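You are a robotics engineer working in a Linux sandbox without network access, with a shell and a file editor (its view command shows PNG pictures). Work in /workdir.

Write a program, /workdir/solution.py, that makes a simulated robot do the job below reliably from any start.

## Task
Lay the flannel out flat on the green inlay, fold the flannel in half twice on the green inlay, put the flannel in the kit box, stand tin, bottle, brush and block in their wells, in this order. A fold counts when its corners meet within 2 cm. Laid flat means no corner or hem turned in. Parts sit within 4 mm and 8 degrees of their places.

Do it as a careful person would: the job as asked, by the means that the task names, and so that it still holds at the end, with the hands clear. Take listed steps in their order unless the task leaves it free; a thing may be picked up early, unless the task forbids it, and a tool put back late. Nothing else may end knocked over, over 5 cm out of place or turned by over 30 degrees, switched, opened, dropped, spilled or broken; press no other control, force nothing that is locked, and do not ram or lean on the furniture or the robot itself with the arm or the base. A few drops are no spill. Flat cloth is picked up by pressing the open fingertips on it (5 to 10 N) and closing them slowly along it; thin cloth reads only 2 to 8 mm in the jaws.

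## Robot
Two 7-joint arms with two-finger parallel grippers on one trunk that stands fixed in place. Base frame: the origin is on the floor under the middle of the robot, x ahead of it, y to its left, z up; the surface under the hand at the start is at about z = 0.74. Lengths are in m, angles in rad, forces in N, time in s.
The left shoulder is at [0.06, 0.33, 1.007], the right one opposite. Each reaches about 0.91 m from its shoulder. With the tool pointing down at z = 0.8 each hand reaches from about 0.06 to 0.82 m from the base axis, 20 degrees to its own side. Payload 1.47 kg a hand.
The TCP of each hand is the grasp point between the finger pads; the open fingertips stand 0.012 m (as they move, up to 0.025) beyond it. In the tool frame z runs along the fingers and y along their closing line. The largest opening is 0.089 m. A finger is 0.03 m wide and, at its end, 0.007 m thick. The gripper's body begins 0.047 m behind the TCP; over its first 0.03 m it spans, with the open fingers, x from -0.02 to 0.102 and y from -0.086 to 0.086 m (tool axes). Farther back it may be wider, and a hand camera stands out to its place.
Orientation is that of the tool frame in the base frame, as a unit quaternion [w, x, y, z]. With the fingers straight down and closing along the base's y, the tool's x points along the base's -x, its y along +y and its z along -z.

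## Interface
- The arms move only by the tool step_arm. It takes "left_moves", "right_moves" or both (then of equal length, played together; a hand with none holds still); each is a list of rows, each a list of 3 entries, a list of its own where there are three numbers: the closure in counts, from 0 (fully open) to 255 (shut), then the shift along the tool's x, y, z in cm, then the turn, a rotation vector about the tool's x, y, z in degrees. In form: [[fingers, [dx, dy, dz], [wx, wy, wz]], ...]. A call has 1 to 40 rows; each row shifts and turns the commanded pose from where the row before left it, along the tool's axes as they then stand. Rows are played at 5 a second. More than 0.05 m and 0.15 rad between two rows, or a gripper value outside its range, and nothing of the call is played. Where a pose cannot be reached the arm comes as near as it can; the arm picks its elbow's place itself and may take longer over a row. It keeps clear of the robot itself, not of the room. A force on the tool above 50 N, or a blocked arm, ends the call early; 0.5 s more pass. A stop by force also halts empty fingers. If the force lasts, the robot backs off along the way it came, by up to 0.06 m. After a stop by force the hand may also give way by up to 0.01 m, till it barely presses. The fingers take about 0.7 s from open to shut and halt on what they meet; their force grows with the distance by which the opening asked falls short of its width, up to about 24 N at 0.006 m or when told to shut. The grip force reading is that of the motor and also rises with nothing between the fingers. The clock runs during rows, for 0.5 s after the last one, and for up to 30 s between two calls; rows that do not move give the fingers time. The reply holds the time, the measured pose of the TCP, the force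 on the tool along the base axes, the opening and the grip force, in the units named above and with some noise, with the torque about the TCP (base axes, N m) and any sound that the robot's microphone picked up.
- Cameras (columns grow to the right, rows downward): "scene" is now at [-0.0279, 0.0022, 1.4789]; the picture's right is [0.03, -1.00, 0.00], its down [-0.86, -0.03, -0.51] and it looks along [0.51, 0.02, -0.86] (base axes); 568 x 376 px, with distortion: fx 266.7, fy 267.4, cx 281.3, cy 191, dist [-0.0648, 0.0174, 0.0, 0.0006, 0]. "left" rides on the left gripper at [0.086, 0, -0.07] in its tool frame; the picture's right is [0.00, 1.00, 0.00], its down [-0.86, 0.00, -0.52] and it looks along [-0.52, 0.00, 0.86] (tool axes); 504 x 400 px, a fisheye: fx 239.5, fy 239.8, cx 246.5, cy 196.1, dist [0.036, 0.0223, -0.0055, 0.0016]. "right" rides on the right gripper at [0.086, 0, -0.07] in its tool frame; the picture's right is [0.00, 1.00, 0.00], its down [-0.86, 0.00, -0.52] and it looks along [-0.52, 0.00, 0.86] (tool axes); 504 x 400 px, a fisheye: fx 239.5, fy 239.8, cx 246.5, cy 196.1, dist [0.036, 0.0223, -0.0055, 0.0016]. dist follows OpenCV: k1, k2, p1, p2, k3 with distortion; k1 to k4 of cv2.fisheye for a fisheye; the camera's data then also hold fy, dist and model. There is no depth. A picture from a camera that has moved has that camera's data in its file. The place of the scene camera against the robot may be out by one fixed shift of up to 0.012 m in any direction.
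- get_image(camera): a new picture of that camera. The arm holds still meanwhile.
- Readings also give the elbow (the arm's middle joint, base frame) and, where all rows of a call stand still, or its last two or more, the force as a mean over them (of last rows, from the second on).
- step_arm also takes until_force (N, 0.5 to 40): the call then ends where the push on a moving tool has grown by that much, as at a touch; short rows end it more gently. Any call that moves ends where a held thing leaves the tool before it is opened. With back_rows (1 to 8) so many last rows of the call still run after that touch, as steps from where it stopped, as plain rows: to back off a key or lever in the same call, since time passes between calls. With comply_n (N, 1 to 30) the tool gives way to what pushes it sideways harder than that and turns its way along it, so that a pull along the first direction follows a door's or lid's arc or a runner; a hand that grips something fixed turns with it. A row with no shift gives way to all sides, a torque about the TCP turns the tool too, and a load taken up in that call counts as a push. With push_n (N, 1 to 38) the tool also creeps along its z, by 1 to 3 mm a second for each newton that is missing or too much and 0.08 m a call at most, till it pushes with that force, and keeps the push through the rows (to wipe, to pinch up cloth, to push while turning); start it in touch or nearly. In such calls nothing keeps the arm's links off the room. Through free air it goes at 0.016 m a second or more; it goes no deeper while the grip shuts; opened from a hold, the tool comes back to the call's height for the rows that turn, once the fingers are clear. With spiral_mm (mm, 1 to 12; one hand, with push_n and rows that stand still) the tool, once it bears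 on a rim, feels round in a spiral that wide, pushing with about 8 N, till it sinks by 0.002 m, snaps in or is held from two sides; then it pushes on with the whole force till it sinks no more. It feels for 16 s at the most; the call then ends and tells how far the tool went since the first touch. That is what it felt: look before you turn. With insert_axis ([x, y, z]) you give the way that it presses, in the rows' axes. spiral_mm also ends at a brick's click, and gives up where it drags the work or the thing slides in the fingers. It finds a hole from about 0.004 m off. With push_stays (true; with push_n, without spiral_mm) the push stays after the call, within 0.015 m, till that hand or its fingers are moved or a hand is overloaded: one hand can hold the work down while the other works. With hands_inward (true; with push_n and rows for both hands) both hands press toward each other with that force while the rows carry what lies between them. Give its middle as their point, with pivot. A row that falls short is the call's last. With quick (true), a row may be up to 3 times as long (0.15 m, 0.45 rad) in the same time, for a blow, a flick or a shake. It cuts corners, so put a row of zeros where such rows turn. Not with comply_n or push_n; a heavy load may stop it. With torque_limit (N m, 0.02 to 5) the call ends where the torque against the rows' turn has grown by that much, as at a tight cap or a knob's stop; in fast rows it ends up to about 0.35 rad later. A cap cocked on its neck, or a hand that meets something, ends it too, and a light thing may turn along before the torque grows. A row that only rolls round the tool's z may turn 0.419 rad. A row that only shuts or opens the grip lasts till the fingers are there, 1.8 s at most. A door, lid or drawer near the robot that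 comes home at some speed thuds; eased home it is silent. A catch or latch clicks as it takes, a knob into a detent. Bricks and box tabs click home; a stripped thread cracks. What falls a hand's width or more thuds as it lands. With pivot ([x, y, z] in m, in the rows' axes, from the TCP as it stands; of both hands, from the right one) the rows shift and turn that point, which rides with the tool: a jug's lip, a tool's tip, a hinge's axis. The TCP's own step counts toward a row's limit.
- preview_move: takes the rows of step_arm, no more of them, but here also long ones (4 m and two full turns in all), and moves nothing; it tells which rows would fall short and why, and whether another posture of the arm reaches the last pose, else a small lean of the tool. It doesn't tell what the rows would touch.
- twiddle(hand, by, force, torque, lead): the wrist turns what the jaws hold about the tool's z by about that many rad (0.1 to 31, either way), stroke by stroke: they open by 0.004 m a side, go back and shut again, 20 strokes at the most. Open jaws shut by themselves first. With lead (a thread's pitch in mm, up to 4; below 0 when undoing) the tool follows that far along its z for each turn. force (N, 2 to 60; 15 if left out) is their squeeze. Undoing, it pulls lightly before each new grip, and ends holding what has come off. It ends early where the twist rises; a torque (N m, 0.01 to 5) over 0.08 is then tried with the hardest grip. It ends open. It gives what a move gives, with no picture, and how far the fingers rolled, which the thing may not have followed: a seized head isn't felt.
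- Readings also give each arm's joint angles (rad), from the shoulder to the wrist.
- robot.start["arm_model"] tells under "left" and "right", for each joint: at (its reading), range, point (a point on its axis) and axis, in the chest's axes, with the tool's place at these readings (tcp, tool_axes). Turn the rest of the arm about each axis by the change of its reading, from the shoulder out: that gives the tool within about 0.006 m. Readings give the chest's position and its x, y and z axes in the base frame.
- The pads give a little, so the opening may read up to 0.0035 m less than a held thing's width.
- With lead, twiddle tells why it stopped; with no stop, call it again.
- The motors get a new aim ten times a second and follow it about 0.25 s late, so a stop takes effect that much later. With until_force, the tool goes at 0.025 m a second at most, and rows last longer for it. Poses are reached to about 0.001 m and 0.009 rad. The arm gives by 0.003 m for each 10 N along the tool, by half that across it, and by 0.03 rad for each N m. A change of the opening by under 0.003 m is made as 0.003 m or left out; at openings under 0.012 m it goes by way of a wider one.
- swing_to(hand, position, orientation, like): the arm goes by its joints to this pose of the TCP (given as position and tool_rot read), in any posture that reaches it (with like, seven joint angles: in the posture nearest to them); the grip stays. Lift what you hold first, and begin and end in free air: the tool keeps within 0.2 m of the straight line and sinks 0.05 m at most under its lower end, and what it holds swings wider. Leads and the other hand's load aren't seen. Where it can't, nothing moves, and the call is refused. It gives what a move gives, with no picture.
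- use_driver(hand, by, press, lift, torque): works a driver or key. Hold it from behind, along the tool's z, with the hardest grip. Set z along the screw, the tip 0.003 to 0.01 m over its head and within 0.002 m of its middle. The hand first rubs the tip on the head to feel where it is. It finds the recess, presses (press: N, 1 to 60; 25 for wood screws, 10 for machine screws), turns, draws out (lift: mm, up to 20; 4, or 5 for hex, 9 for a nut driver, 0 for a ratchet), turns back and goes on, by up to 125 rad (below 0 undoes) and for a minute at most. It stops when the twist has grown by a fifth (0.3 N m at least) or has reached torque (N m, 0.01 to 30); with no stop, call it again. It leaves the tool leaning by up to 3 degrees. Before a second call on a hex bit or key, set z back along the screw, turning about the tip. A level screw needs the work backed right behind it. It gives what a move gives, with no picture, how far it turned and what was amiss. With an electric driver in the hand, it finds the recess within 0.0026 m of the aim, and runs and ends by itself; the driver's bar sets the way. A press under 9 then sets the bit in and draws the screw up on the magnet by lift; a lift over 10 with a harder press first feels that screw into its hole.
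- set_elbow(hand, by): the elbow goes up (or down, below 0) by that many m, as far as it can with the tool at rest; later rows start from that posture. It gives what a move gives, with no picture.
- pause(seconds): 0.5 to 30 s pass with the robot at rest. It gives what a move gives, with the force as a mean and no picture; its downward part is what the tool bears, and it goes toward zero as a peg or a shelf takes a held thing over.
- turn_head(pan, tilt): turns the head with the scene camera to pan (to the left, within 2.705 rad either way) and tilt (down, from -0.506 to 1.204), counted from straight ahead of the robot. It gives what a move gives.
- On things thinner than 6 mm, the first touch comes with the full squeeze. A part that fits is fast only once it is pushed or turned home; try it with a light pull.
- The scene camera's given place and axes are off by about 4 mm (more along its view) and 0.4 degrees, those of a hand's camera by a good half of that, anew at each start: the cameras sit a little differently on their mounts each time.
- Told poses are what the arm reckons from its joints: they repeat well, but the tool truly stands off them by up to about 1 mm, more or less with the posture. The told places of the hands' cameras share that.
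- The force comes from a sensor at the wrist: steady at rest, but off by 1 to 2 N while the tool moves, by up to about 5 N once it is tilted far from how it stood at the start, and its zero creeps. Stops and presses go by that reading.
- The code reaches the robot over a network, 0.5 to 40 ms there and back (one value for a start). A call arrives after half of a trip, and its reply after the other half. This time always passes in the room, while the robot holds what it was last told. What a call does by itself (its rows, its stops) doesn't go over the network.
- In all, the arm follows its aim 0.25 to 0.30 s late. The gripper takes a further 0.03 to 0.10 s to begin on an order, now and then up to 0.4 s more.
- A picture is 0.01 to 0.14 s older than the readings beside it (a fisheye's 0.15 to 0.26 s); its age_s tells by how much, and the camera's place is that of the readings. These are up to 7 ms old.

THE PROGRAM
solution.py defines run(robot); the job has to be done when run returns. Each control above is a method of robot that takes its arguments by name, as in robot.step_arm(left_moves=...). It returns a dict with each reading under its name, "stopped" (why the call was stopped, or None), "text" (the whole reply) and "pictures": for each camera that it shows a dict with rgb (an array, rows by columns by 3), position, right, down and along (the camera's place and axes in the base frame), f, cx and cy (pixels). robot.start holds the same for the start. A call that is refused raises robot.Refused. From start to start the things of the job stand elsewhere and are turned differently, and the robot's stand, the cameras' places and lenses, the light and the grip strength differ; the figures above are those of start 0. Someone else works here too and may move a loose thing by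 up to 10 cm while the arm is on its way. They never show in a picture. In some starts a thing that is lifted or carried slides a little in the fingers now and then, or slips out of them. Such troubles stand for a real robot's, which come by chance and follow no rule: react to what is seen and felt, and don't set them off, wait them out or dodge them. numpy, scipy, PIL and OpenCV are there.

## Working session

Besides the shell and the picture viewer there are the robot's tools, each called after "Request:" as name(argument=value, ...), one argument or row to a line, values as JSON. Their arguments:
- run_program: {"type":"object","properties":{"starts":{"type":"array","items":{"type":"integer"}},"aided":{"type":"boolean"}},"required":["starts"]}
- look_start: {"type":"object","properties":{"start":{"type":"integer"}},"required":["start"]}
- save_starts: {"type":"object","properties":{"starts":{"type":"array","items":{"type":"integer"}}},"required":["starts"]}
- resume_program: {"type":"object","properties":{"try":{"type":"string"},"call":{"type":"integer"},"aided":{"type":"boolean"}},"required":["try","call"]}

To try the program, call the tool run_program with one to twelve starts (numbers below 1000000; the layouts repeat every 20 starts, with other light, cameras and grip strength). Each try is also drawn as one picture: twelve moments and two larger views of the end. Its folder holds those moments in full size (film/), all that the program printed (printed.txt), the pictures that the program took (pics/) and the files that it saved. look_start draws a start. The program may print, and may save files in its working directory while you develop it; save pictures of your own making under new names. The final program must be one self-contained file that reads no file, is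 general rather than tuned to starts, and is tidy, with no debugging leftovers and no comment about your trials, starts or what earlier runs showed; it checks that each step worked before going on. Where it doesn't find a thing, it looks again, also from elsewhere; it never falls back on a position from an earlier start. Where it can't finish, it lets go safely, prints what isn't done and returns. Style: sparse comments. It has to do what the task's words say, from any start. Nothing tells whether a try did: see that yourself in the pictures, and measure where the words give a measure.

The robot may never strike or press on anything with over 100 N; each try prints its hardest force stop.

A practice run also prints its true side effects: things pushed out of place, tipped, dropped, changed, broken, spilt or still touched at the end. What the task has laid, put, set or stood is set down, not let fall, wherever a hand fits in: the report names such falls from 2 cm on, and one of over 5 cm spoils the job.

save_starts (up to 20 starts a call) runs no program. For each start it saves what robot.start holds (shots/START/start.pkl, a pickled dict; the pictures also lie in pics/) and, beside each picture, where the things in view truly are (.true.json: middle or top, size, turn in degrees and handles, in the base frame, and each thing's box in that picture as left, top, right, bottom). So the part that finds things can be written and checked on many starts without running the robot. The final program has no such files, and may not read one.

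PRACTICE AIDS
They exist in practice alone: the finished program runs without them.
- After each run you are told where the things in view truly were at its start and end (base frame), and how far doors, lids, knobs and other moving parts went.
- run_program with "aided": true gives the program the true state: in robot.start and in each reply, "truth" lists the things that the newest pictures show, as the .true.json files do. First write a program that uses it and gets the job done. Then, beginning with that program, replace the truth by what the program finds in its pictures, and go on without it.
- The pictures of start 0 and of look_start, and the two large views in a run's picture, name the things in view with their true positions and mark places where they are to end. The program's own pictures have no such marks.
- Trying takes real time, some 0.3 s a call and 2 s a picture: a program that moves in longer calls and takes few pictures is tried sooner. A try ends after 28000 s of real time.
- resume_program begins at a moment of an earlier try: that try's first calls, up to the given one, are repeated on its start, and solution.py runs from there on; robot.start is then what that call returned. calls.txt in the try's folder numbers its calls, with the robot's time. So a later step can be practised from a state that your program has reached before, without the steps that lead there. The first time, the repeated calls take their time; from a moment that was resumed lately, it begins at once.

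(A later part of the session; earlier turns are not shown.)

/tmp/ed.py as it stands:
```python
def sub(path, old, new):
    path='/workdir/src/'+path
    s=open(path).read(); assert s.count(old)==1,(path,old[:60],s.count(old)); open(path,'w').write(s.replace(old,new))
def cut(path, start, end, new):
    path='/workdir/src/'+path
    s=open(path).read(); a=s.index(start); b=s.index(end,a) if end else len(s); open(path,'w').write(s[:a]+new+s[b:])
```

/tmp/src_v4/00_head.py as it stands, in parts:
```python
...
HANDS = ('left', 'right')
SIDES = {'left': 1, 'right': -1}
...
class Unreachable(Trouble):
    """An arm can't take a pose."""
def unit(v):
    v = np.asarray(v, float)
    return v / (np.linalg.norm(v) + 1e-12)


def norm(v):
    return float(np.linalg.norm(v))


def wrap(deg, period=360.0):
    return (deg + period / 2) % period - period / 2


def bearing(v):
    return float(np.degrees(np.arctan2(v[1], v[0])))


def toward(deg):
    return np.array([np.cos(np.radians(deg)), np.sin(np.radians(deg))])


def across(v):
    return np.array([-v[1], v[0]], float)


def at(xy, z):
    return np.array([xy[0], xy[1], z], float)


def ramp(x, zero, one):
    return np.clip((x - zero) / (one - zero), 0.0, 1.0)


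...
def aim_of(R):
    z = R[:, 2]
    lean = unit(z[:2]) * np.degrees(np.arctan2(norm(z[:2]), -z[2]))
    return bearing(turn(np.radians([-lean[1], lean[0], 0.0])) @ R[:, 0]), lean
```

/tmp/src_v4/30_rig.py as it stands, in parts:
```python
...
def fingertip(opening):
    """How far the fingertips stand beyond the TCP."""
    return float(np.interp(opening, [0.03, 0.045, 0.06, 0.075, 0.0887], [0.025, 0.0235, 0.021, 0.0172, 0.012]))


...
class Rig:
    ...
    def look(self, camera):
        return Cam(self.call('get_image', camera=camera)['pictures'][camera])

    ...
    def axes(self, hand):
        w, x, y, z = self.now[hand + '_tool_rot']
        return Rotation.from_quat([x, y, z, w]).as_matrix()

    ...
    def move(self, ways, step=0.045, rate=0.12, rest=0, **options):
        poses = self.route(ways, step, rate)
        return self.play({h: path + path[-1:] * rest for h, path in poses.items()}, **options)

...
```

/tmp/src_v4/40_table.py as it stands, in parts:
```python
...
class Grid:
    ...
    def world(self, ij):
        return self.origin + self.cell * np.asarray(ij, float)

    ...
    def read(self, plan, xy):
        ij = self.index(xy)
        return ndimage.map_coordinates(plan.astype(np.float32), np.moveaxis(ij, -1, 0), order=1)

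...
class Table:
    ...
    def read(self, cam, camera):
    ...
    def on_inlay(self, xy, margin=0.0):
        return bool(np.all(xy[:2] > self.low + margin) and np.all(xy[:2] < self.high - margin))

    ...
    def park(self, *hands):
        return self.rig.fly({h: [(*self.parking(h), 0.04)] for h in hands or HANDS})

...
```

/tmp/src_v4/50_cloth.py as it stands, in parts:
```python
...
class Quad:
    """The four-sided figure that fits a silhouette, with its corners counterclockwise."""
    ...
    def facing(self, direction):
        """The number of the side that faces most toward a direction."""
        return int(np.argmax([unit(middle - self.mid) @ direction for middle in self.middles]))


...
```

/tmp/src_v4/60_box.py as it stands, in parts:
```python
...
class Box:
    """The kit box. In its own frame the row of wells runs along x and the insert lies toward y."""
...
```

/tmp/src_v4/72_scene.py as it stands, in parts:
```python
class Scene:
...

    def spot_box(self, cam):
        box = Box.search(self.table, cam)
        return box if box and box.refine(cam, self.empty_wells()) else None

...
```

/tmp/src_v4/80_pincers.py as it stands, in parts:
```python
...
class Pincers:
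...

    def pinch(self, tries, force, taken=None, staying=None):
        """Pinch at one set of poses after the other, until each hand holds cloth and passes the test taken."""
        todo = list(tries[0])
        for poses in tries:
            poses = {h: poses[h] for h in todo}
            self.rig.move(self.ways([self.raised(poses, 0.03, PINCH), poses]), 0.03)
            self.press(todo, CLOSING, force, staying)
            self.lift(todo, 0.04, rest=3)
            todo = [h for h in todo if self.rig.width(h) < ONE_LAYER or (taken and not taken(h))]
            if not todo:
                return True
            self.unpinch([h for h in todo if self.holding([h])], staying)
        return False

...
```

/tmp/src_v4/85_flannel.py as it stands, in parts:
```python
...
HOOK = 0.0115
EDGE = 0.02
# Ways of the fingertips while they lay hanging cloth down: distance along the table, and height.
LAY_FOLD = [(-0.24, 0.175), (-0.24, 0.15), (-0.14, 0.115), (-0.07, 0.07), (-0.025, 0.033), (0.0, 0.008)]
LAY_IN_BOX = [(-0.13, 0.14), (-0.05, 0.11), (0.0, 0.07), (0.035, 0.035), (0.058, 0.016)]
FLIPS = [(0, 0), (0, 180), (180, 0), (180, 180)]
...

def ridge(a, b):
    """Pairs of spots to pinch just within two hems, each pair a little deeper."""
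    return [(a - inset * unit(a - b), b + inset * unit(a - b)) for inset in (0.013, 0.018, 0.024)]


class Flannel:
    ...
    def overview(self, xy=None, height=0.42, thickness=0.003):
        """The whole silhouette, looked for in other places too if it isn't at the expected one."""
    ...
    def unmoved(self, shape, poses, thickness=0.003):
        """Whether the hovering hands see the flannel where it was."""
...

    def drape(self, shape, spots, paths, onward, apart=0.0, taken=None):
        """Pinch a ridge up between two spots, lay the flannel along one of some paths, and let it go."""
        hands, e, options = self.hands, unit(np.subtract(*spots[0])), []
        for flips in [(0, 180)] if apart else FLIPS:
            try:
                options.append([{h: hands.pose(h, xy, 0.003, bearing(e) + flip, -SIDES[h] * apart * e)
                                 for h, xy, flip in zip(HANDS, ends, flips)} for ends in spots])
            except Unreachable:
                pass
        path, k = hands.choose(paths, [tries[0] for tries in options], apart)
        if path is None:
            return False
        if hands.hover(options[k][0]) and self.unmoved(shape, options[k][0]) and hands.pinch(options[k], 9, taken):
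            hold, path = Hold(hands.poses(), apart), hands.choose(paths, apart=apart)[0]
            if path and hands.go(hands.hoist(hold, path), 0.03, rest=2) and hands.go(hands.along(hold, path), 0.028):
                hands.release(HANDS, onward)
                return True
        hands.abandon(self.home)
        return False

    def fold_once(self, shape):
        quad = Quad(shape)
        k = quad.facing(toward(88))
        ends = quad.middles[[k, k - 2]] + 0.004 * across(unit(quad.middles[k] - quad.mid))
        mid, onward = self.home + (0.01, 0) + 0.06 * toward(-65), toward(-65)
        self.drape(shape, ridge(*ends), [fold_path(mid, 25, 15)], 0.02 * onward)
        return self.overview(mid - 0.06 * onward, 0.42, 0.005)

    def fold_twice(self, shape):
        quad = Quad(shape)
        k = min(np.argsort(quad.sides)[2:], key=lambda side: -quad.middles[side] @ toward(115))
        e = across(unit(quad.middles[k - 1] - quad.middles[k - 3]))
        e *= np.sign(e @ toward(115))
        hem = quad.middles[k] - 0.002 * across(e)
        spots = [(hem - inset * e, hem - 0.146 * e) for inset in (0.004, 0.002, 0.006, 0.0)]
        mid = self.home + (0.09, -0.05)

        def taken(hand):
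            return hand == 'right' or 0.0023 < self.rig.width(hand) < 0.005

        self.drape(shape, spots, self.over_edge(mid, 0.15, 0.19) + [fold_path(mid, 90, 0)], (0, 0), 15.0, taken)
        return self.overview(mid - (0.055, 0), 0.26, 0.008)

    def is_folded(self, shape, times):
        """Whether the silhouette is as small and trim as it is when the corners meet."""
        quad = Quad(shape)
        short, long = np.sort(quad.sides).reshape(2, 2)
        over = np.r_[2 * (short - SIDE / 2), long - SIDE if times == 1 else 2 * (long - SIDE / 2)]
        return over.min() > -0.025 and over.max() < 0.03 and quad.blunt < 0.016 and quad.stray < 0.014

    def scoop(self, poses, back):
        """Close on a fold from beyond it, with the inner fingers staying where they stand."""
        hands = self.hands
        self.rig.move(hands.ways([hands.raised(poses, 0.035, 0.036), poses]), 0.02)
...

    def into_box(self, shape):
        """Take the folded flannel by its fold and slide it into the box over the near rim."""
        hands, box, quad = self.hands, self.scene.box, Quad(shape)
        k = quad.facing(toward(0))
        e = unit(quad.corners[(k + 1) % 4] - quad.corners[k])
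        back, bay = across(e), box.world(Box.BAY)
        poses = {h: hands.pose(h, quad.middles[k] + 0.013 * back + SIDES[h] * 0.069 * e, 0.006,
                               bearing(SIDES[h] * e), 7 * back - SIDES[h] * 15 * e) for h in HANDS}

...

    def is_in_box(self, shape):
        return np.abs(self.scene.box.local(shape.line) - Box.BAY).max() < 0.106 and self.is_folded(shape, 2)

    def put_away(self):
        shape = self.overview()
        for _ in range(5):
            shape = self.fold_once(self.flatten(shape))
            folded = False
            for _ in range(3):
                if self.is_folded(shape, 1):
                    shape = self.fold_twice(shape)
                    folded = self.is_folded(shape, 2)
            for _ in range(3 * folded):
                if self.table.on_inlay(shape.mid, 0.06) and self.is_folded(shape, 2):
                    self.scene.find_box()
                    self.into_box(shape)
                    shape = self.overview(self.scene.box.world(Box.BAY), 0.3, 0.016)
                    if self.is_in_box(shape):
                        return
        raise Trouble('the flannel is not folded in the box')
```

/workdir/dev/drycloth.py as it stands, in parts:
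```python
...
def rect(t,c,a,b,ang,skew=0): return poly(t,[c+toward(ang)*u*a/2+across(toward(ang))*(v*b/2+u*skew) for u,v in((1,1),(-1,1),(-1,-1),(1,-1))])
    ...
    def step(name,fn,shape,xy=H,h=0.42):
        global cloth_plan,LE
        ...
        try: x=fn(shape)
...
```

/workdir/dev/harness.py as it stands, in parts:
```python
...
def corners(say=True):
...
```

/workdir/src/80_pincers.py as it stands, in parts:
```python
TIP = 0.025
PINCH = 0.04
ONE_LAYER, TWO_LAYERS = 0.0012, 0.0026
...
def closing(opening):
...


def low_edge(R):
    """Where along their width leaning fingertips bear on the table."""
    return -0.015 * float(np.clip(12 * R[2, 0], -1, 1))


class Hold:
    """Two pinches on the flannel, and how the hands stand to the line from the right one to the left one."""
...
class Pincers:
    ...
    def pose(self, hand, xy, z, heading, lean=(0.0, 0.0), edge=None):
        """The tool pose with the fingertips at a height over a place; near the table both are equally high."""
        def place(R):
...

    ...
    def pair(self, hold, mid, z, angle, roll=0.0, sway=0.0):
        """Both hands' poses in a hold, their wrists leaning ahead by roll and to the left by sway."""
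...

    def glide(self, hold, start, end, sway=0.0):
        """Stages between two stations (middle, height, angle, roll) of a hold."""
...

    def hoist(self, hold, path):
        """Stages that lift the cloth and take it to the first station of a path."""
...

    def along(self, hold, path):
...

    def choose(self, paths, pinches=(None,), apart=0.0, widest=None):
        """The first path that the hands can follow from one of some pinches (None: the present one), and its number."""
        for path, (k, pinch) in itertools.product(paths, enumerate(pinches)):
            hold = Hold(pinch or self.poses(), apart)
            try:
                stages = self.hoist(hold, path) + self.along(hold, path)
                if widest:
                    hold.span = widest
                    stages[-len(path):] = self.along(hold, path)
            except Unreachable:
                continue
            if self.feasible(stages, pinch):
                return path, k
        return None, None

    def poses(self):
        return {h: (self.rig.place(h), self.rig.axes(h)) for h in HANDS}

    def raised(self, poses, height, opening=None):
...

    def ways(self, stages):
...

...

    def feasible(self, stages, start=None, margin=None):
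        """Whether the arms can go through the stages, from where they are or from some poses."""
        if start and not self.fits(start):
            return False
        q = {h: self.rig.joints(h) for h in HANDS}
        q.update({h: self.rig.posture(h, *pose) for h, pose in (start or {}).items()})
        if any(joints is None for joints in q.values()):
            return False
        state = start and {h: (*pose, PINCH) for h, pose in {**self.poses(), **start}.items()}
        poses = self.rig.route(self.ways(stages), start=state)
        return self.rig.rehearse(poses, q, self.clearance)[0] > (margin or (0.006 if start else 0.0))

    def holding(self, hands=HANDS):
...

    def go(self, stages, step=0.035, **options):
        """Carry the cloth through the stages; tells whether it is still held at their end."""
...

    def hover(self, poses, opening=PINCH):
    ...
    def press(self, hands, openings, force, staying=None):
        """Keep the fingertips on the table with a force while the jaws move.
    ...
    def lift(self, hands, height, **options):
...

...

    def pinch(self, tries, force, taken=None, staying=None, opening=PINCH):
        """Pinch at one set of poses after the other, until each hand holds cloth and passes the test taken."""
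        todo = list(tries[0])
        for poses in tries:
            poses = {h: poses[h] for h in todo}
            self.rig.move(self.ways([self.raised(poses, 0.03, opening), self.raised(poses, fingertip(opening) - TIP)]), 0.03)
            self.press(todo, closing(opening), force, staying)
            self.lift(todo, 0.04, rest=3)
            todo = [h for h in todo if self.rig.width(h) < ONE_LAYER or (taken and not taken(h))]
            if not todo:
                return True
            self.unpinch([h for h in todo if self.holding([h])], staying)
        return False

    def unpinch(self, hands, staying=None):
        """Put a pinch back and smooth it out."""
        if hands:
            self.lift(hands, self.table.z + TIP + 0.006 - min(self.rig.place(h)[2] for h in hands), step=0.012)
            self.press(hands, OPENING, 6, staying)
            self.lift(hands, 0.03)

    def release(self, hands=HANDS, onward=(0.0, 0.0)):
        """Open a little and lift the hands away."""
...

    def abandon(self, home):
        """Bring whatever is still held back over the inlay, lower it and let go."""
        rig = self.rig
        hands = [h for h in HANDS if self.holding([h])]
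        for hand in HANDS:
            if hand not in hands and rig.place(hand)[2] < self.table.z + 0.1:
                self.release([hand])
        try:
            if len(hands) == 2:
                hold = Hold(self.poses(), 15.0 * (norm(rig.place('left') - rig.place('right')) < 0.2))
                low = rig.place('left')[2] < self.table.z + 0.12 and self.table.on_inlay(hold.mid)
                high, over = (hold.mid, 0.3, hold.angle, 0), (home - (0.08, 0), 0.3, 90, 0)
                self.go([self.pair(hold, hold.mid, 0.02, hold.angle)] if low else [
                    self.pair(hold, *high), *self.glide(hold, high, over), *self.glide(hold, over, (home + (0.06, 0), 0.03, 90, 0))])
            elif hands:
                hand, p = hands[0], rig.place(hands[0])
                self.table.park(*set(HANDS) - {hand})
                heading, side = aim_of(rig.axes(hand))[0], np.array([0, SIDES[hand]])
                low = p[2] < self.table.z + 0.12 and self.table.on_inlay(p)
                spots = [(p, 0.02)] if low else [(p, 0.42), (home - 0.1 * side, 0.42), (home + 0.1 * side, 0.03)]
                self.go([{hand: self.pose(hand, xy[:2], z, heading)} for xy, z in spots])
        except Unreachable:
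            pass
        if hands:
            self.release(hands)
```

View /tmp/a.png

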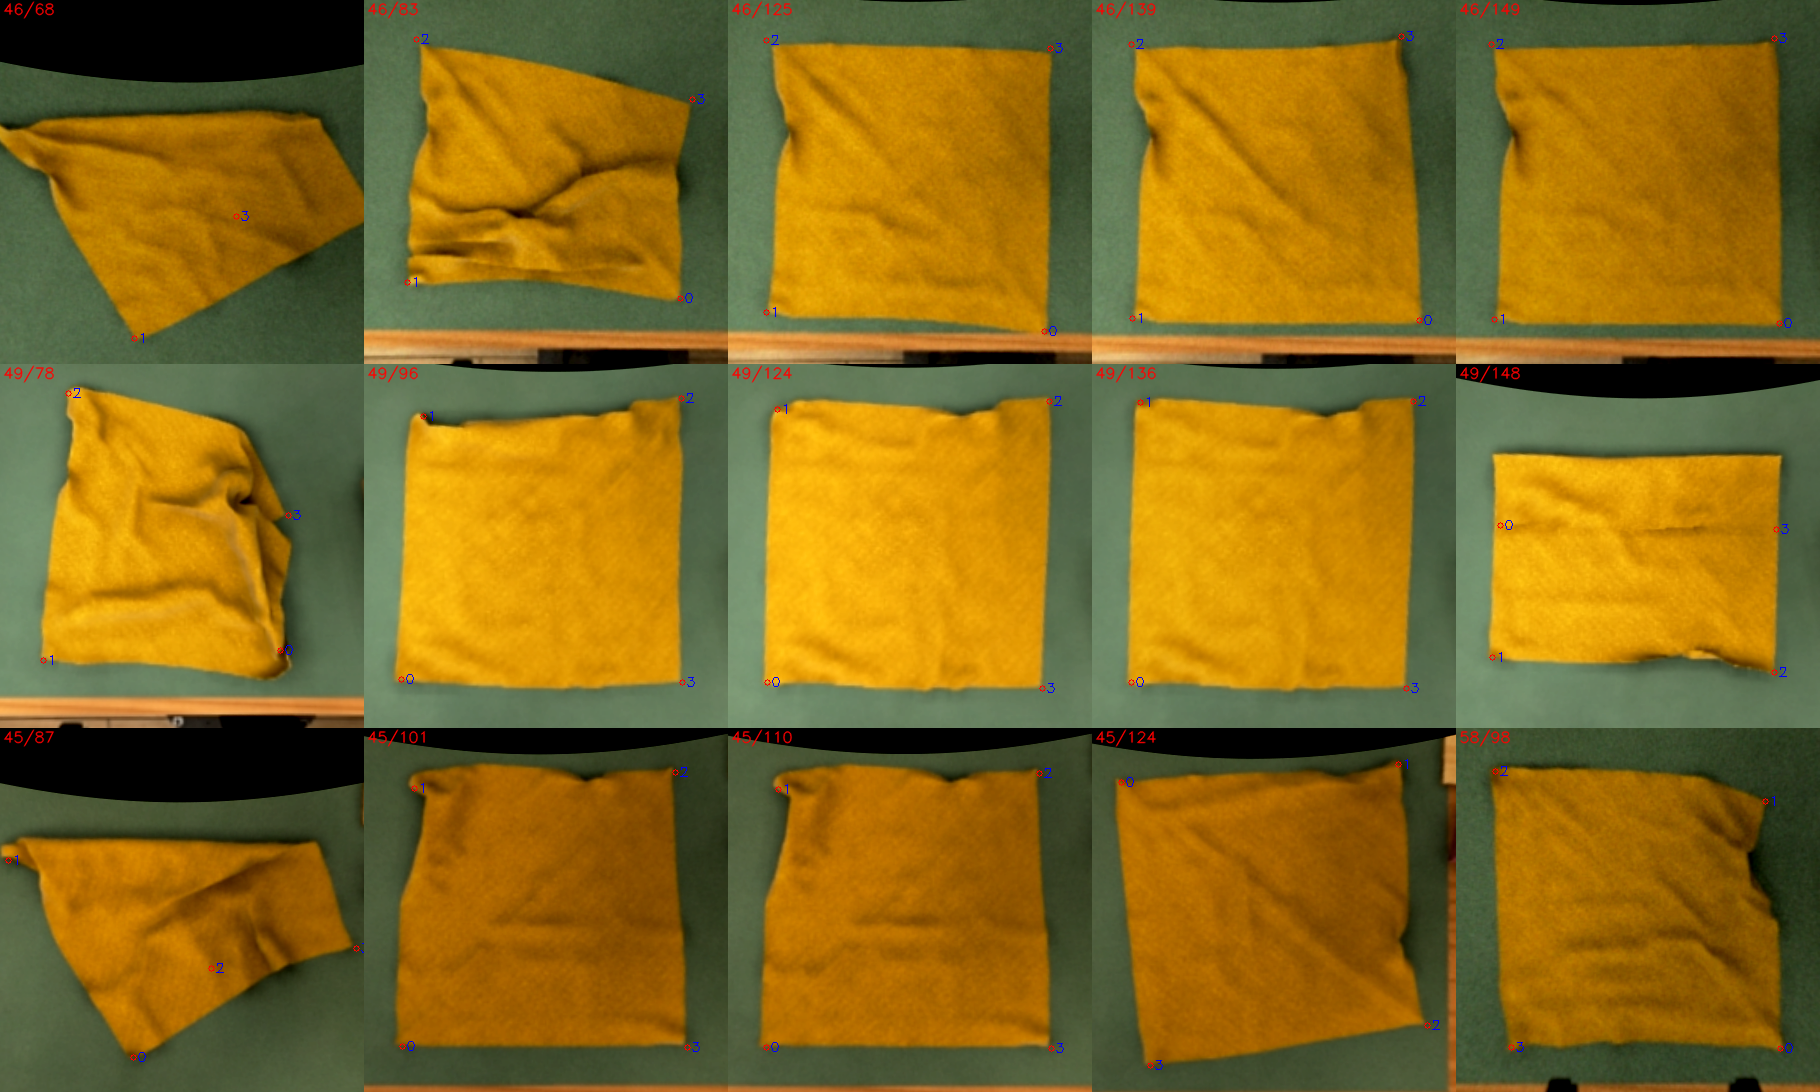

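```bash
cd /workdir && cat > /tmp/e.py <<'EOF'
exec(open('/tmp/ed.py').read())
f='80_pincers.py'
cut(f,"PINCH = 0.04","def low_edge","""PINCH, WIDE = 0.04, 0.07
ONE_LAYER, TWO_LAYERS = 0.0012, 0.0031
CLOSING = [PINCH, PINCH, PINCH, 0.031, 0.022, 0.0135, 0, 0]
OPENING = [0, 0, 0.014, 0.022, 0.03, 0.038, 0.046, 0.046]


""")
sub(f,"""    def pinch(self, tries, force, taken=None, staying=None, opening=PINCH):""","""    def pinch(self, tries, force, taken=None, staying=None):""")
sub(f,"""            self.rig.move(self.ways([self.raised(poses, 0.03, opening), self.raised(poses, fingertip(opening) - TIP)]), 0.03)
            self.press(todo, closing(opening), force, staying)
""","""            self.descend(poses, PINCH)
            self.press(todo, CLOSING, force, staying)
""")
sub(f,"""    def pinch(self, tries""","""    def descend(self, poses, opening):
        self.rig.move(self.ways([self.raised(poses, 0.03, opening), self.raised(poses, fingertip(opening) - TIP)]), 0.03)

    def gather(self, tries):
        \"\"\"Push both layers up into a tall ridge, and shut the jaws on it once they are off the table.\"\"\"
        for poses in tries:
            self.descend(poses, WIDE)
            self.press(HANDS, [WIDE, WIDE, *np.linspace(WIDE, 0.018, 7)], 10)
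            self.lift(HANDS, 0.012, rest=1)
            now = self.poses()
            self.rig.move(self.ways([self.raised(now, 0.0, 0.0)] * 3 + [self.raised(now, 0.035)] * 2))
            if min(map(self.rig.width, HANDS)) > 0.0022:
                return True
            self.unpinch(HANDS, widths=[0, 0, *np.linspace(0.014, WIDE + 0.008, 8)])
        return False

    def pinch(self, tries""")
sub(f,"""    def unpinch(self, hands, staying=None):""","""    def unpinch(self, hands, staying=None, widths=OPENING):""")
sub(f,"""            self.press(hands, OPENING, 6, staying)""","""            self.press(hands, widths, 6, staying)""")
cut(f,"    def choose(","    def poses(","""    def choose(self, paths, pinches=(None,), apart=0.0, widest=None):
        \"\"\"The first path that the hands can follow from one of some pinches (None: the present one), and its number.\"\"\"
        margins = [0.006] if any(pinches) else [0.002, -0.006]
        for margin, path, (k, pinch) in itertools.product(margins, paths, enumerate(pinches)):
            hold = Hold(pinch or self.poses(), apart)
            try:
                stages = self.hoist(hold, path) + self.along(hold, path)
                if widest:
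                    hold.span = widest
                    stages[-len(path):] = self.along(hold, path)
            except Unreachable:
                continue
            if self.feasible(stages, pinch, margin):
                return path, k
        return None, None

""")
sub(f,"start=None, margin=None):","start=None, margin=0.006):")
sub(f,"> (margin or (0.006 if start else 0.0))","> margin")
cut(f,"    def abandon(",None,"""    def abandon(self, home):
        \"\"\"Bring whatever is still held back over the inlay, lower it and let go.\"\"\"
        rig, z = self.rig, self.table.z
        hands = [h for h in HANDS if self.holding([h])]
        for hand in HANDS:
            if hand not in hands and rig.place(hand)[2] < z + 0.1:
                self.release([hand])
        if not hands:
            return

        def middle():
            return np.mean([rig.place(h) for h in hands], 0)

        def is_down():
            return middle()[2] < z + 0.12 and self.table.on_inlay(middle())

        try:
            if len(hands) == 2:
                hold = Hold(self.poses(), 15.0 * (norm(rig.place('left') - rig.place('right')) < 0.2))
                high, over = (hold.mid, 0.3, hold.angle, 0), (home - (0.08, 0), 0.3, 90, 0)
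                self.go([self.pair(hold, hold.mid, 0.02, hold.angle)] if is_down() else [
                    self.pair(hold, *high), *self.glide(hold, high, over), *self.glide(hold, over, (home + (0.06, 0), 0.03, 90, 0))])
            else:
                hand, p = hands[0], middle()
                self.table.park(*set(HANDS) - {hand})
                heading, side = aim_of(rig.axes(hand))[0], np.array([0, SIDES[hand]])
                spots = [(p, 0.02)] if is_down() else [(p, 0.42), (home - 0.1 * side, 0.42), (home + 0.1 * side, 0.03)]
                self.go([{hand: self.pose(hand, xy[:2], height, heading)} for xy, height in spots])
        except Unreachable:
            pass
        if not is_down():
            shifts = [at(xy, z + height) - middle() for xy, height in ((middle(), 0.33), (home, 0.33), (home + (0.05, 0), 0.06))]
            rig.move({h: [(rig.place(h) + shift, None) for shift in shifts] for h in hands}, 0.03)
        self.release(hands)
""")
f='85_flannel.py'
cut(f,"LAY_IN_BOX =","def ridge","""LAY_IN_BOX = [(-0.13, 0.14), (-0.05, 0.11), (0.0, 0.07), (0.038, 0.035), (0.065, 0.016)]
FLIPS = [(0, 0), (0, 180), (180, 0), (180, 180)]


def fold_path(mid, angle, roll, scale=1.0):
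    \"\"\"The path that lays two hanging halves down with their fold at a place.\"\"\"
    return [(mid + u * toward(angle - 90), scale * z, angle, roll * ramp(u, -0.2, -0.025)) for u, z in LAY_FOLD]


""")
cut(f,"    def drape(","    def fold_once","""    def drape(self, shape, spots, paths, onward, double=False):
        \"\"\"Pinch a ridge up between two spots, lay the flannel along one of some paths, and let it go.\"\"\"
        hands, e, options = self.hands, unit(np.subtract(*spots[0])), []
        apart = APART if double else 0.0
        for flips in [(0, 180)] if double else FLIPS:
            try:
                options.append([{h: hands.pose(h, xy, 0.003, bearing(e) + flip, -SIDES[h] * apart * e)
                                 for h, xy, flip in zip(HANDS, ends, flips)} for ends in spots])
            except Unreachable:
                pass
        path, k = hands.choose(paths, [tries[0] for tries in options], apart)
        if path is None:
            return False
        ready = hands.hover(options[k][0], WIDE if double else PINCH) and self.unmoved(shape, options[k][0])
        if ready and (hands.gather(options[k]) if double else hands.pinch(options[k], 9)):
            hold, path = Hold(hands.poses(), apart), hands.choose(paths, apart=apart)[0]
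            if path and hands.go(hands.hoist(hold, path), 0.03, rest=2) and hands.go(hands.along(hold, path), 0.028):
                hands.release(HANDS, onward)
                return True
        hands.abandon(self.home)
        return False

""")
cut(f,"        hem = quad.middles[k] - 0.002","    def is_folded","""        hem, fold = (quad.middles[i] for i in (k, k - 2))
        spots = [(hem - inset * e, fold + 0.013 * e) for inset in (0.015, 0.01)]
        mid = np.array([max(0.52, self.table.low[0] + 0.17), self.home[1] - 0.05])
        self.drape(shape, spots, [fold_path(mid, 90, roll, 0.92) for roll in (30, 22, 12, 0)], (0.02, 0), True)
        return self.overview(mid - (0.055, 0), 0.26, 0.008)

""")
cut(f,"    def into_box(","    def is_in_box","""    def way_to_box(self, hold, start, before=(), pinch=None):
        \"\"\"Stages that carry the hanging flannel to the box, and stages that slide it in over the near rim.\"\"\"
        hands, box = self.hands, self.scene.box
        bay, angles = box.world(Box.BAY), wrap(box.yaw - 85, 90) + 85 + np.array([0, 5, -5, 10, -10])
        margins = [0.006] if pinch else [0.002, -0.006]
        for margin, angle, height, sway, roll in itertools.product(margins, angles, (0.26, 0.22), (0, 10, 18), (0, 15, 30, 40)):
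            onward = toward(angle - 90)
            lifted, over = (start, height, hold.angle, roll), (bay + LAY_IN_BOX[0][0] * onward, height, angle, roll)
            try:
                carry = [*before, hands.pair(hold, *lifted), *hands.glide(hold, lifted, over, sway)]
                lay = [hands.pair(hold, bay + u * onward, z, angle, roll * share, sway)
                       for (u, z), share in zip(LAY_IN_BOX, (1.0, 0.8, 0.6, 0.4, 0.3))]
            except Unreachable:
                continue
            if hands.feasible(carry + lay, pinch, margin):
                return carry, lay
        raise Unreachable('the box is out of reach')

    def into_box(self, shape):
        \"\"\"Take the folded flannel by its fold and lay it in the box.\"\"\"
        hands, quad = self.hands, Quad(shape)
        k = quad.facing(toward(0))
        e = unit(quad.corners[(k + 1) % 4] - quad.corners[k])
        back = across(e)
        poses = {h: hands.pose(h, quad.middles[k] + 0.013 * back + SIDES[h] * 0.069 * e, 0.006,
                               bearing(SIDES[h] * e), 7 * back - SIDES[h] * APART * e) for h in HANDS}

        def way(hold, pinch=None):
            rise = [hands.pair(hold, hold.mid + u * back, z, hold.angle) for u, z in ((0.01, 0.045), (0.05, 0.12), (0.1, 0.19))]
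            return self.way_to_box(hold, hold.mid + 0.1 * back, rise, pinch)

        way(Hold(poses, APART), poses)
        if not hands.hover(poses, 0.036) or not self.unmoved(shape, poses, 0.008):
            return
        self.scoop(poses, back)
        hold = Hold(hands.poses(), APART)
        hold.span -= 0.004
        carry, lay = way(hold)
        while hands.go(carry, 0.03):
            if not self.scene.box_moved():
                if hands.go(lay, 0.02, until_force=12):
                    hands.release()
                break
            now = Hold(hands.poses())
            hold.angle = now.angle
            carry, lay = self.way_to_box(hold, now.mid)

""")
sub(f,"EDGE = 0.02\n","EDGE = 0.02\nAPART = 15.0\n")
sub(f,"""                    self.into_box(shape)
""","""                    try:
                        self.into_box(shape)
                    finally:
                        self.hands.abandon(self.home)
""")
sub('72_scene.py',"""    def spot_box(self, cam):""","""    def box_moved(self):
        \"\"\"Whether the hands' cameras, from where they are, show the box in a new place.\"\"\"
        box = next(filter(None, (self.spot_box(self.table.look(hand)) for hand in HANDS[::-1])), self.box)
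        moved = norm(box.mid - self.box.mid) > 0.012
        if moved:
            self.box = box
        return moved

    def spot_box(self, cam):""")
EOF
python /tmp/e.py; grep -n "feasible(" src/*.py; cat dev/drycloth.py
```

```text
src/80_pincers.py:78:            if self.feasible(stages, pinch, margin):
src/80_pincers.py:95:    def feasible(self, stages, start=None, margin=0.006):
src/80_pincers.py:112:        if not self.feasible(stages, margin=-0.009):
src/85_flannel.py:120:            if abs(wrap(heading - self.rig.azimuth('left', tip))) < 160 and hands.feasible(stages, pinch):
src/85_flannel.py:304:            if hands.feasible([out, hands.raised(off, 0.02), hands.raised(off, 0.09)], down):
src/85_flannel.py:355:            if abs(wrap(bearing(out) + by - self.rig.azimuth(hand, start))) < 150 and hands.feasible(
src/85_flannel.py:411:            if hands.feasible([hands.raised(over, 0.05), high], over) and hands.hover(over):
src/85_flannel.py:540:            if hands.feasible(carry + lay, pinch, margin):
import sys,time
exec(open('/workdir/dev/dry.py').read())
src=open('/workdir/dev/plancheck.py').read(); exec(src[src.index('FULL='):src.index('for n in')])
def poly(t,P):
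    m=np.zeros(t.grid.shape,np.uint8); cv2.fillPoly(m,[np.int32(np.round(t.grid.index(np.array(P))))[:,::-1]],1); return Shape(t.grid,m>0)
def rect(t,c,a,b,ang,skew=0): return poly(t,[c+toward(ang)*u*a/2+across(toward(ang))*(v*b/2+u*skew) for u,v in((1,1),(-1,1),(-1,-1),(1,-1))])
Flannel.closer=lambda s,shape,h,tip:(shape,tip); Flannel.unmoved=lambda *a:True; RELEASE=1
for nm in('pull','drape'):
    def w(s,*a,f=getattr(Flannel,nm),nm=nm,**k):
        x=f(s,*a,**k)
        if not x: out.append('NO'+nm)
        return x
    setattr(Flannel,nm,w)
_ab=Pincers.abandon
def ab(s,h): out.append('ABANDON'); _ab(s,h)
Pincers.abandon=ab
_go=Pincers.go
def go(s,st,*a,**k):
    r=_go(s,st,*a,**k); LE.append(max(norm(aim_of(x[h][1])[1]) for x in st for h in x))
    if not r: out.append('GOFAIL')
    return r
Pincers.go=go
import os
SD=[(1,-1)]
_ch=Pincers.choose
def ch(s,paths,pinches=(None,),*a,**k):
    p,i=_ch(s,paths,pinches,*a,**k)
    if list(pinches)==[None] and p: out.append('[%s]'%('E%d,%d'%(p[0][3],100*(p[0][0][1]-p[-1][0][1])) if p[0][3] else 'flat'))
    return p,i
Pincers.choose=ch
if os.environ.get('WHY'):
    _re=Rig.rehearse
    def re(s,poses,q=None,cl=None):
        g,e=_re(s,poses,q,cl)
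        if cl and g<=0.006:
            qq=dict(q); op=dict(s.opening)
            for k,stage in enumerate(zip(*poses.values())):
                bad=None
                for h,(p,R,w) in zip(poses,stage):
                    x=s.chain[h].solve(p,R,qq[h],rounds=10); op[h]=w
                    if x is None or not s.chain[h].allows(x): bad=('limit',h,x if x is None else np.round(x,2)); break
                    qq[h]=x
                    if cl(h,x,w)<=0.006: bad=('scene',h)
                if not bad and s.off_wall('right',qq['right'])<=0.002: bad=('wall',np.round(qq['right'],2))
                if not bad and s.room(qq,op)<=0.006: bad=('arms',)
                if bad: print('   why',n,len(out),k,'/',len(poses[h]),round(g,3),*bad,[np.round(x[0],2) for x in stage]); break
        return g,e
    Rig.rehearse=re
    _fl=Rig.fly
    def fl(s,ways,**k):
        a={h:(np.round(s.place(h),2),round(aim_of(s.axes(h))[0])) for h in HANDS}; x=_fl(s,ways,**k)
        if not x: print('   nofly',n,len(out),a,{h:(np.round(w[-1][0],2),round(aim_of(w[-1][1])[0])) for h,w in ways.items()})
        return x
    Rig.fly=fl
    _rc=Rig.reach
    def rc(s,h,place,hd,lean=(0,0),along=None):
        try: return _rc(s,h,place,hd,lean,along)
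        except Unreachable:
            if along is None: print('   unreach',n,len(out),h,np.round(place(aim(hd,lean)),2),round(hd))
            raise
    Rig.reach=rc
for n in (map(int,sys.argv[1:]) if sys.argv[1:] else range(20)):
    r=Dry(n); r.thin=True; rig=Rig(r); t=Table(rig); t.survey(t.read(Cam(r.start['pictures']['scene']),'scene')); t.park(); tr=truth(n); sc=Scene(t); t.look=lambda h:True
    c=np.array(tr['kit box']['centre'][:2]); k=np.array(tr['kit box top']['top'][:2]); sc.box=Box(c,bearing(c-k)-90,t.z)
    sc.things={k.name:true_thing(k,tr[FULL[k.name]],n) for k in KINDS}; out=[]; f=Flannel(sc); f.is_thin=lambda h:True; G=t.mid; H=f.home; t0=time.time()
    def step(name,fn,shape,xy=H,h=0.42):
        global cloth_plan,LE
        LE=[0]; cloth_plan=lambda *a:(shape.mask,np.ones_like(shape.mask)); f.overview(xy,h); ta=r.t
        try: x=fn(shape)
        except Unreachable: x='UNREACH'
        out.append('%s%s(%d,%ds)'%(name,'' if x is True or isinstance(x,Shape) or x is None else ' '+str(x).upper(),max(LE),r.t-ta))
    def heap(s,m=1):
        global cloth_plan
        A=H+(-0.12,-0.16)+0.45*toward(58); cone=poly(t,[A,A-toward(58+m*17)*0.29,A-toward(58)*0.39,A-toward(58-m*10)*0.28]); cloth_plan=lambda *a:(cone.mask,None); return f.open_heap(s)
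    def spread(away):
        def fn(s):
            f.let_go_at=[p for p,_,_ in s.tips() if (p-s.mid)@toward(away)>0]; plan=f.plan_spread(s,f.hems(s,Quad(s))[:1 if s.area>0.07 else 2],SD[0])
            return bool(plan) and f.spread(s,*plan)
        return fn
    for m in(1,-1): step('heap',lambda s:heap(s,m),poly(t,[G+(-0.18,-0.05),G+(-0.05,0.07),G+(0.13,0),G+(0,-0.05)])); E=np.mean(f.let_go_at,0); sd=1 if E[0]>G[0] else -1; f.let_go_at=[]; step('kite%d'%sd,spread(90-90*sd),poly(t,[E+(0,0.19),E+(-sd*0.28,0.07),E+(-sd*0.13,-0.21),E+(0,-0.14)]))
    if os.environ.get('KITE'): print(n,' '.join(out),flush=True); continue
    for nm,away,ang in(('near',0,0),('far',180,0),('L',-60,30),('R',60,-30),): step(nm,spread(away),rect(t,H,.312,.312,ang) if ang==0 else rect(t,H+(0.02,0),.312,.312,ang))
    SD[0]=[1]
    for nm,away in(('Rhem',90),('Lhem',-90)): step(nm,spread(away),rect(t,H+(0.01,0),.312,.312,5))
    SD[0]=(1,-1)
    if os.environ.get('SPR'): c=H+(0.01,0); step('f2',f.fold_twice,rect(t,c,.312,.158,25),c); print(n,np.round(G,2),' '.join(out),'short',r.short,'gap %.3f'%r.worst,'%.0fs'%(time.time()-t0),flush=True); continue
    E=np.array([np.clip(0.57,G[0]+0.01,G[0]+0.08),H[1]+0.05]); step('tri',spread(0),poly(t,[E+(0,0.21),E+(-0.225,0),E+(0,-0.21)]))
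    for sk in(0.01,-0.01): step('sq',f.stretch,rect(t,H,.312,.312,0,sk))
    for k in range(4): step('p%d'%k,lambda s:next((str(u) for u in(0,.35) for P in [(Quad(s).corners-0.026*Quad(s).outward)[[k,k-3]]] if f.pull(s,P+u*(s.mid-P.mean(0)),0.02)),False),rect(t,H,.312,.312,0)); t.park()
    for k in range(2): step('m%d'%k,lambda s:f.pull(s,(Quad(s).middles*0.87+0.13*s.mid)[k::2],0.02),rect(t,H,.312,.312,0)); t.park()
    for k in range(4): step('w%d'%k,lambda s:f.wipe_open(s,Quad(s),k) or f.rig.opening['left']>0.07 or f.rig.opening['right']>0.07,rect(t,H,.312,.312,0)); t.park()
    for sx in(1,-1): step('turn%d'%sx,lambda s:f.turn_over(s,H+(sx*0.15,0.15)),rect(t,H,.312,.312,-5*sx))
    step('f1',f.fold_once,rect(t,H,.312,.312,3))
    c=H+(0.01,0); step('f2',f.fold_twice,rect(t,c,.312,.158,25),c)
    c=H+(0.035,-0.05); step('box',f.into_box,rect(t,c,.16,.16,0),c,0.26); b=sc.box.world(Box.BAY); step('in',lambda s:bool(f.is_in_box(s)),rect(t,b,.16,.16,sc.box.yaw),b,0.3)
    step('fetch',lambda s:f.fetch(s) or f.hands.holding(['right']),rect(t,b,.16,.16,sc.box.yaw),b); _ab(f.hands,H)
    print(n,np.round(G,2),round(H[1]-G[1],2),' '.join(out),'short',r.short,'gap %.3f'%r.worst,'sw',r.swings,'%.0fs'%(time.time()-t0),flush=True)
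```

```bash
cd /workdir && cat > /tmp/e.py <<'EOF'
exec(open('/tmp/ed.py').read())
f='80_pincers.py'
sub(f,"""                high, over = (hold.mid, 0.3, hold.angle, 0), (home - (0.08, 0), 0.3, 90, 0)
                self.go([self.pair(hold, hold.mid, 0.02, hold.angle)] if is_down() else [
                    self.pair(hold, *high), *self.glide(hold, high, over), *self.glide(hold, over, (home + (0.06, 0), 0.03, 90, 0))])
""","""                high = (hold.mid, 0.3, hold.angle, 0)
                path = [(home + (x, -0.03), height, 90, 0) for x, height in ((-0.14, 0.3), (-0.14, 0.16), (0.0, 0.09), (0.1, 0.015))]
                self.go([self.pair(hold, hold.mid, 0.02, hold.angle)] if is_down() else [
                    self.pair(hold, *high), *self.glide(hold, high, path[0]), *self.along(hold, path)])
""")
s=open('/workdir/dev/drycloth.py').read()
s=s.replace("    for m in(1,-1): step('heap'","""    sc.box_moved=lambda:False
    if os.environ.get('BOX'):
        step('f1',f.fold_once,rect(t,H,.312,.312,3)); c=H+(0.01,0); step('f2',f.fold_twice,rect(t,c,.312,.158,25),c)
        c=np.array([max(0.52,t.low[0]+0.17)-0.055,H[1]-0.05]); step('box',f.into_box,rect(t,c,.16,.16,0),c,0.26); b=sc.box.world(Box.BAY); step('in',lambda s:bool(f.is_in_box(s)),rect(t,b,.16,.16,sc.box.yaw),b,0.3)
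        print(n,np.round(G,2),' '.join(out),'short',r.short,'gap %.3f'%r.worst,'%.0fs'%(time.time()-t0),flush=True); continue
    for m in(1,-1): step('heap'""")
s=s.replace("else 'flat'))","else 'flat%d'%p[-1][3]))")
s=s.replace("c=H+(0.035,-0.05); step('box'","c=np.array([max(0.52,t.low[0]+0.17)-0.055,H[1]-0.05]); step('box'")
open('/workdir/dev/drycloth.py','w').write(s)
EOF
python /tmp/e.py; cat dev/dry.py | head -60; (BOX=1 python dev/drycloth.py 0 1 2 3 4 5 6 7 8 9 > /tmp/o1 2>&1 &  BOX=1 python dev/drycloth.py 10 11 12 13 14 15 16 17 18 19 > /tmp/o2 2>&1; wait); cat /tmp/o1 /tmp/o2
```

```text
exec(open('/workdir/dev/off.py').read())
class Dry:
    "kinematics-only stand-in for the robot"
    class Refused(Exception): pass
    def __init__(s,i,q=None):
        s.start=pickle.load(open(f'/workdir/shots/{i}/start.pkl','rb')); s.rig=Rig(s); s.rig.wall=truth(i)['green inlay']['top'][1]-0.70
        s.q={h:s.rig.joints(h) for h in HANDS}; s.w={h:0.0887 for h in HANDS}; s.t=0; s.worst=1; s.short=0; s.truth=None; s.swings=0
    def reply(s,stopped=None):
        r={'stopped':stopped,'t':round(s.t,1),'text':'','truth':s.truth,'pictures':s.start['pictures']}
        for h in HANDS:
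            p,R,_,_=s.rig.chain[h].frames(s.q[h]); x,y,z,w=Rotation.from_matrix(R).as_quat()
            r.update({h+'_position':np.round(p,4).tolist(),h+'_tool_rot':[w,x,y,z],h+'_joint angles':s.q[h].tolist(),h+'_gripper_width':max(s.w[h],0.0026),h+'_force':[0,0,0],h+'_finger_force':0})
        return r
    def step_arm(s,left_moves=None,right_moves=None,quick=False,**k):
        mv={h:m for h,m in zip(HANDS,(left_moves,right_moves)) if m}; pose={h:s.rig.chain[h].frames(s.q[h])[:2] for h in mv}
        assert len({len(m) for m in mv.values()})==1 and len(next(iter(mv.values())))<=40
        for rows in zip(*mv.values()):
            s.t+=0.2
            for h,(c,d,w) in zip(mv,rows):
                f=3 if quick else 1
                assert norm(d)<=5*f and np.radians(norm(w))<=0.15*f,(d,w)
                p,R=pose[h]; pose[h]=p+R@np.array(d)/100,R@turn(np.radians(w)); s.w[h]=np.interp(-c,[-x for x in COUNTS],OPENINGS)
                q=s.rig.chain[h].solve(*pose[h],s.q[h])
                if q is None or not s.rig.chain[h].allows(q,0): s.short+=1; print('  DRY short',h,np.round(pose[h][0],3),np.round(aim_of(pose[h][1])[0]),None if q is None else np.round(q,2)); return s.reply()
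                s.q[h]=q
            g=s.rig.room(s.q,s.w); s.worst=min(s.worst,g)
            if g<0: print('  DRY gap',round(g,3),[np.round(pose[h][0],3) for h in mv])
        s.t+=0.5; return s.reply()
    def swing_to(s,hand,position,orientation,like):
        q0=s.q[hand]; q1=np.array(like); s.swings+=1
        g=min(s.rig.room({**s.q,hand:q0+(q1-q0)*u},s.w) for u in np.linspace(0,1,15))
        if g<0: print('  DRY swing refused',hand,round(g,3)); raise s.Refused('near')
        s.q[hand]=q1; s.t+=3; return s.reply()
    def get_image(s,camera): return s.reply()
    def pause(s,seconds): return s.reply()
0 [0.47 0.1 ] [flat15] f1(14,23s) [flat30] f2(33,21s) box(14,21s) in(0,0s) short 0 gap 0.010 1s
1 [0.48 0.16] [flat15] f1(14,23s) [flat30] f2(33,21s) box(14,21s) in(0,0s) short 0 gap 0.027 1s
2 [0.52 0.05] [flat15] f1(16,23s) [flat22] f2(26,21s) box(14,21s) in(0,0s) short 0 gap 0.037 1s
3 [0.47 0.15] [flat15] f1(14,23s) [flat22] f2(26,21s) box(24,22s) in(0,0s) short 0 gap 0.021 1s
4 [0.48 0.09] [flat15] f1(14,23s) [flat30] f2(33,21s) box(14,22s) in(0,0s) short 0 gap 0.023 1s
5 [0.58 0.05] [flat15] f1(28,24s) [flat30] f2(33,24s) box(23,18s) in(0,0s) short 0 gap 0.016 1s
6 [0.62 0.21] [flat15] f1(17,20s) [flat30] f2(40,28s) box(14,17s) in(0,0s) short 0 gap 0.037 1s
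7 [0.47 0.16] [flat15] f1(14,23s) [flat30] f2(33,21s) box(14,21s) in(0,0s) short 0 gap 0.020 1s
8 [0.53 0.2 ] [flat15] f1(14,23s) [flat30] f2(33,21s) box(14,17s) in(0,0s) short 0 gap 0.019 1s
9 [0.51 0.2 ] [flat15] f1(14,23s) [flat30] f2(34,21s) box(14,17s) in(0,0s) short 0 gap 0.017 1s
10 [0.53 0.15] [flat15] f1(14,23s) [flat30] f2(33,21s) box(14,18s) in(0,0s) short 0 gap 0.016 1s
11 [0.46 0.14] [flat15] f1(14,23s) [flat30] f2(33,21s) box(14,21s) in(0,0s) short 0 gap 0.027 1s
12 [0.47 0.15] [flat15] f1(14,23s) [flat30] f2(36,21s) box(21,21s) in(0,0s) short 0 gap 0.015 1s
13 [0.48 0.21] [flat15] f1(14,20s) [flat30] f2(33,21s) box(21,21s) in(0,0s) short 0 gap 0.014 1s
14 [0.53 0.19] [flat15] f1(14,20s) [flat30] f2(38,25s) box(14,17s) in(0,0s) short 0 gap 0.011 1s
15 [0.52 0.09] [flat15] f1(14,23s) [flat30] f2(33,21s) box(32,22s) in(0,0s) short 0 gap 0.037 1s
16 [0.57 0.15] [flat15] f1(14,23s) [flat30] f2(33,24s) box(41,18s) in(0,0s) short 0 gap 0.036 1s
17 [0.47 0.15] [flat15] f1(14,23s) [flat30] f2(33,21s) box(14,21s) in(0,0s) short 0 gap 0.020 1s
18 [0.47 0.14] [flat15] f1(14,20s) [flat22] f2(26,25s) box(15,18s) in(0,0s) short 0 gap 0.029 1s
19 [0.51 0.15] [flat15] f1(14,20s) [flat30] f2(33,25s) box(14,17s) in(0,0s) short 0 gap 0.024 1s
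```

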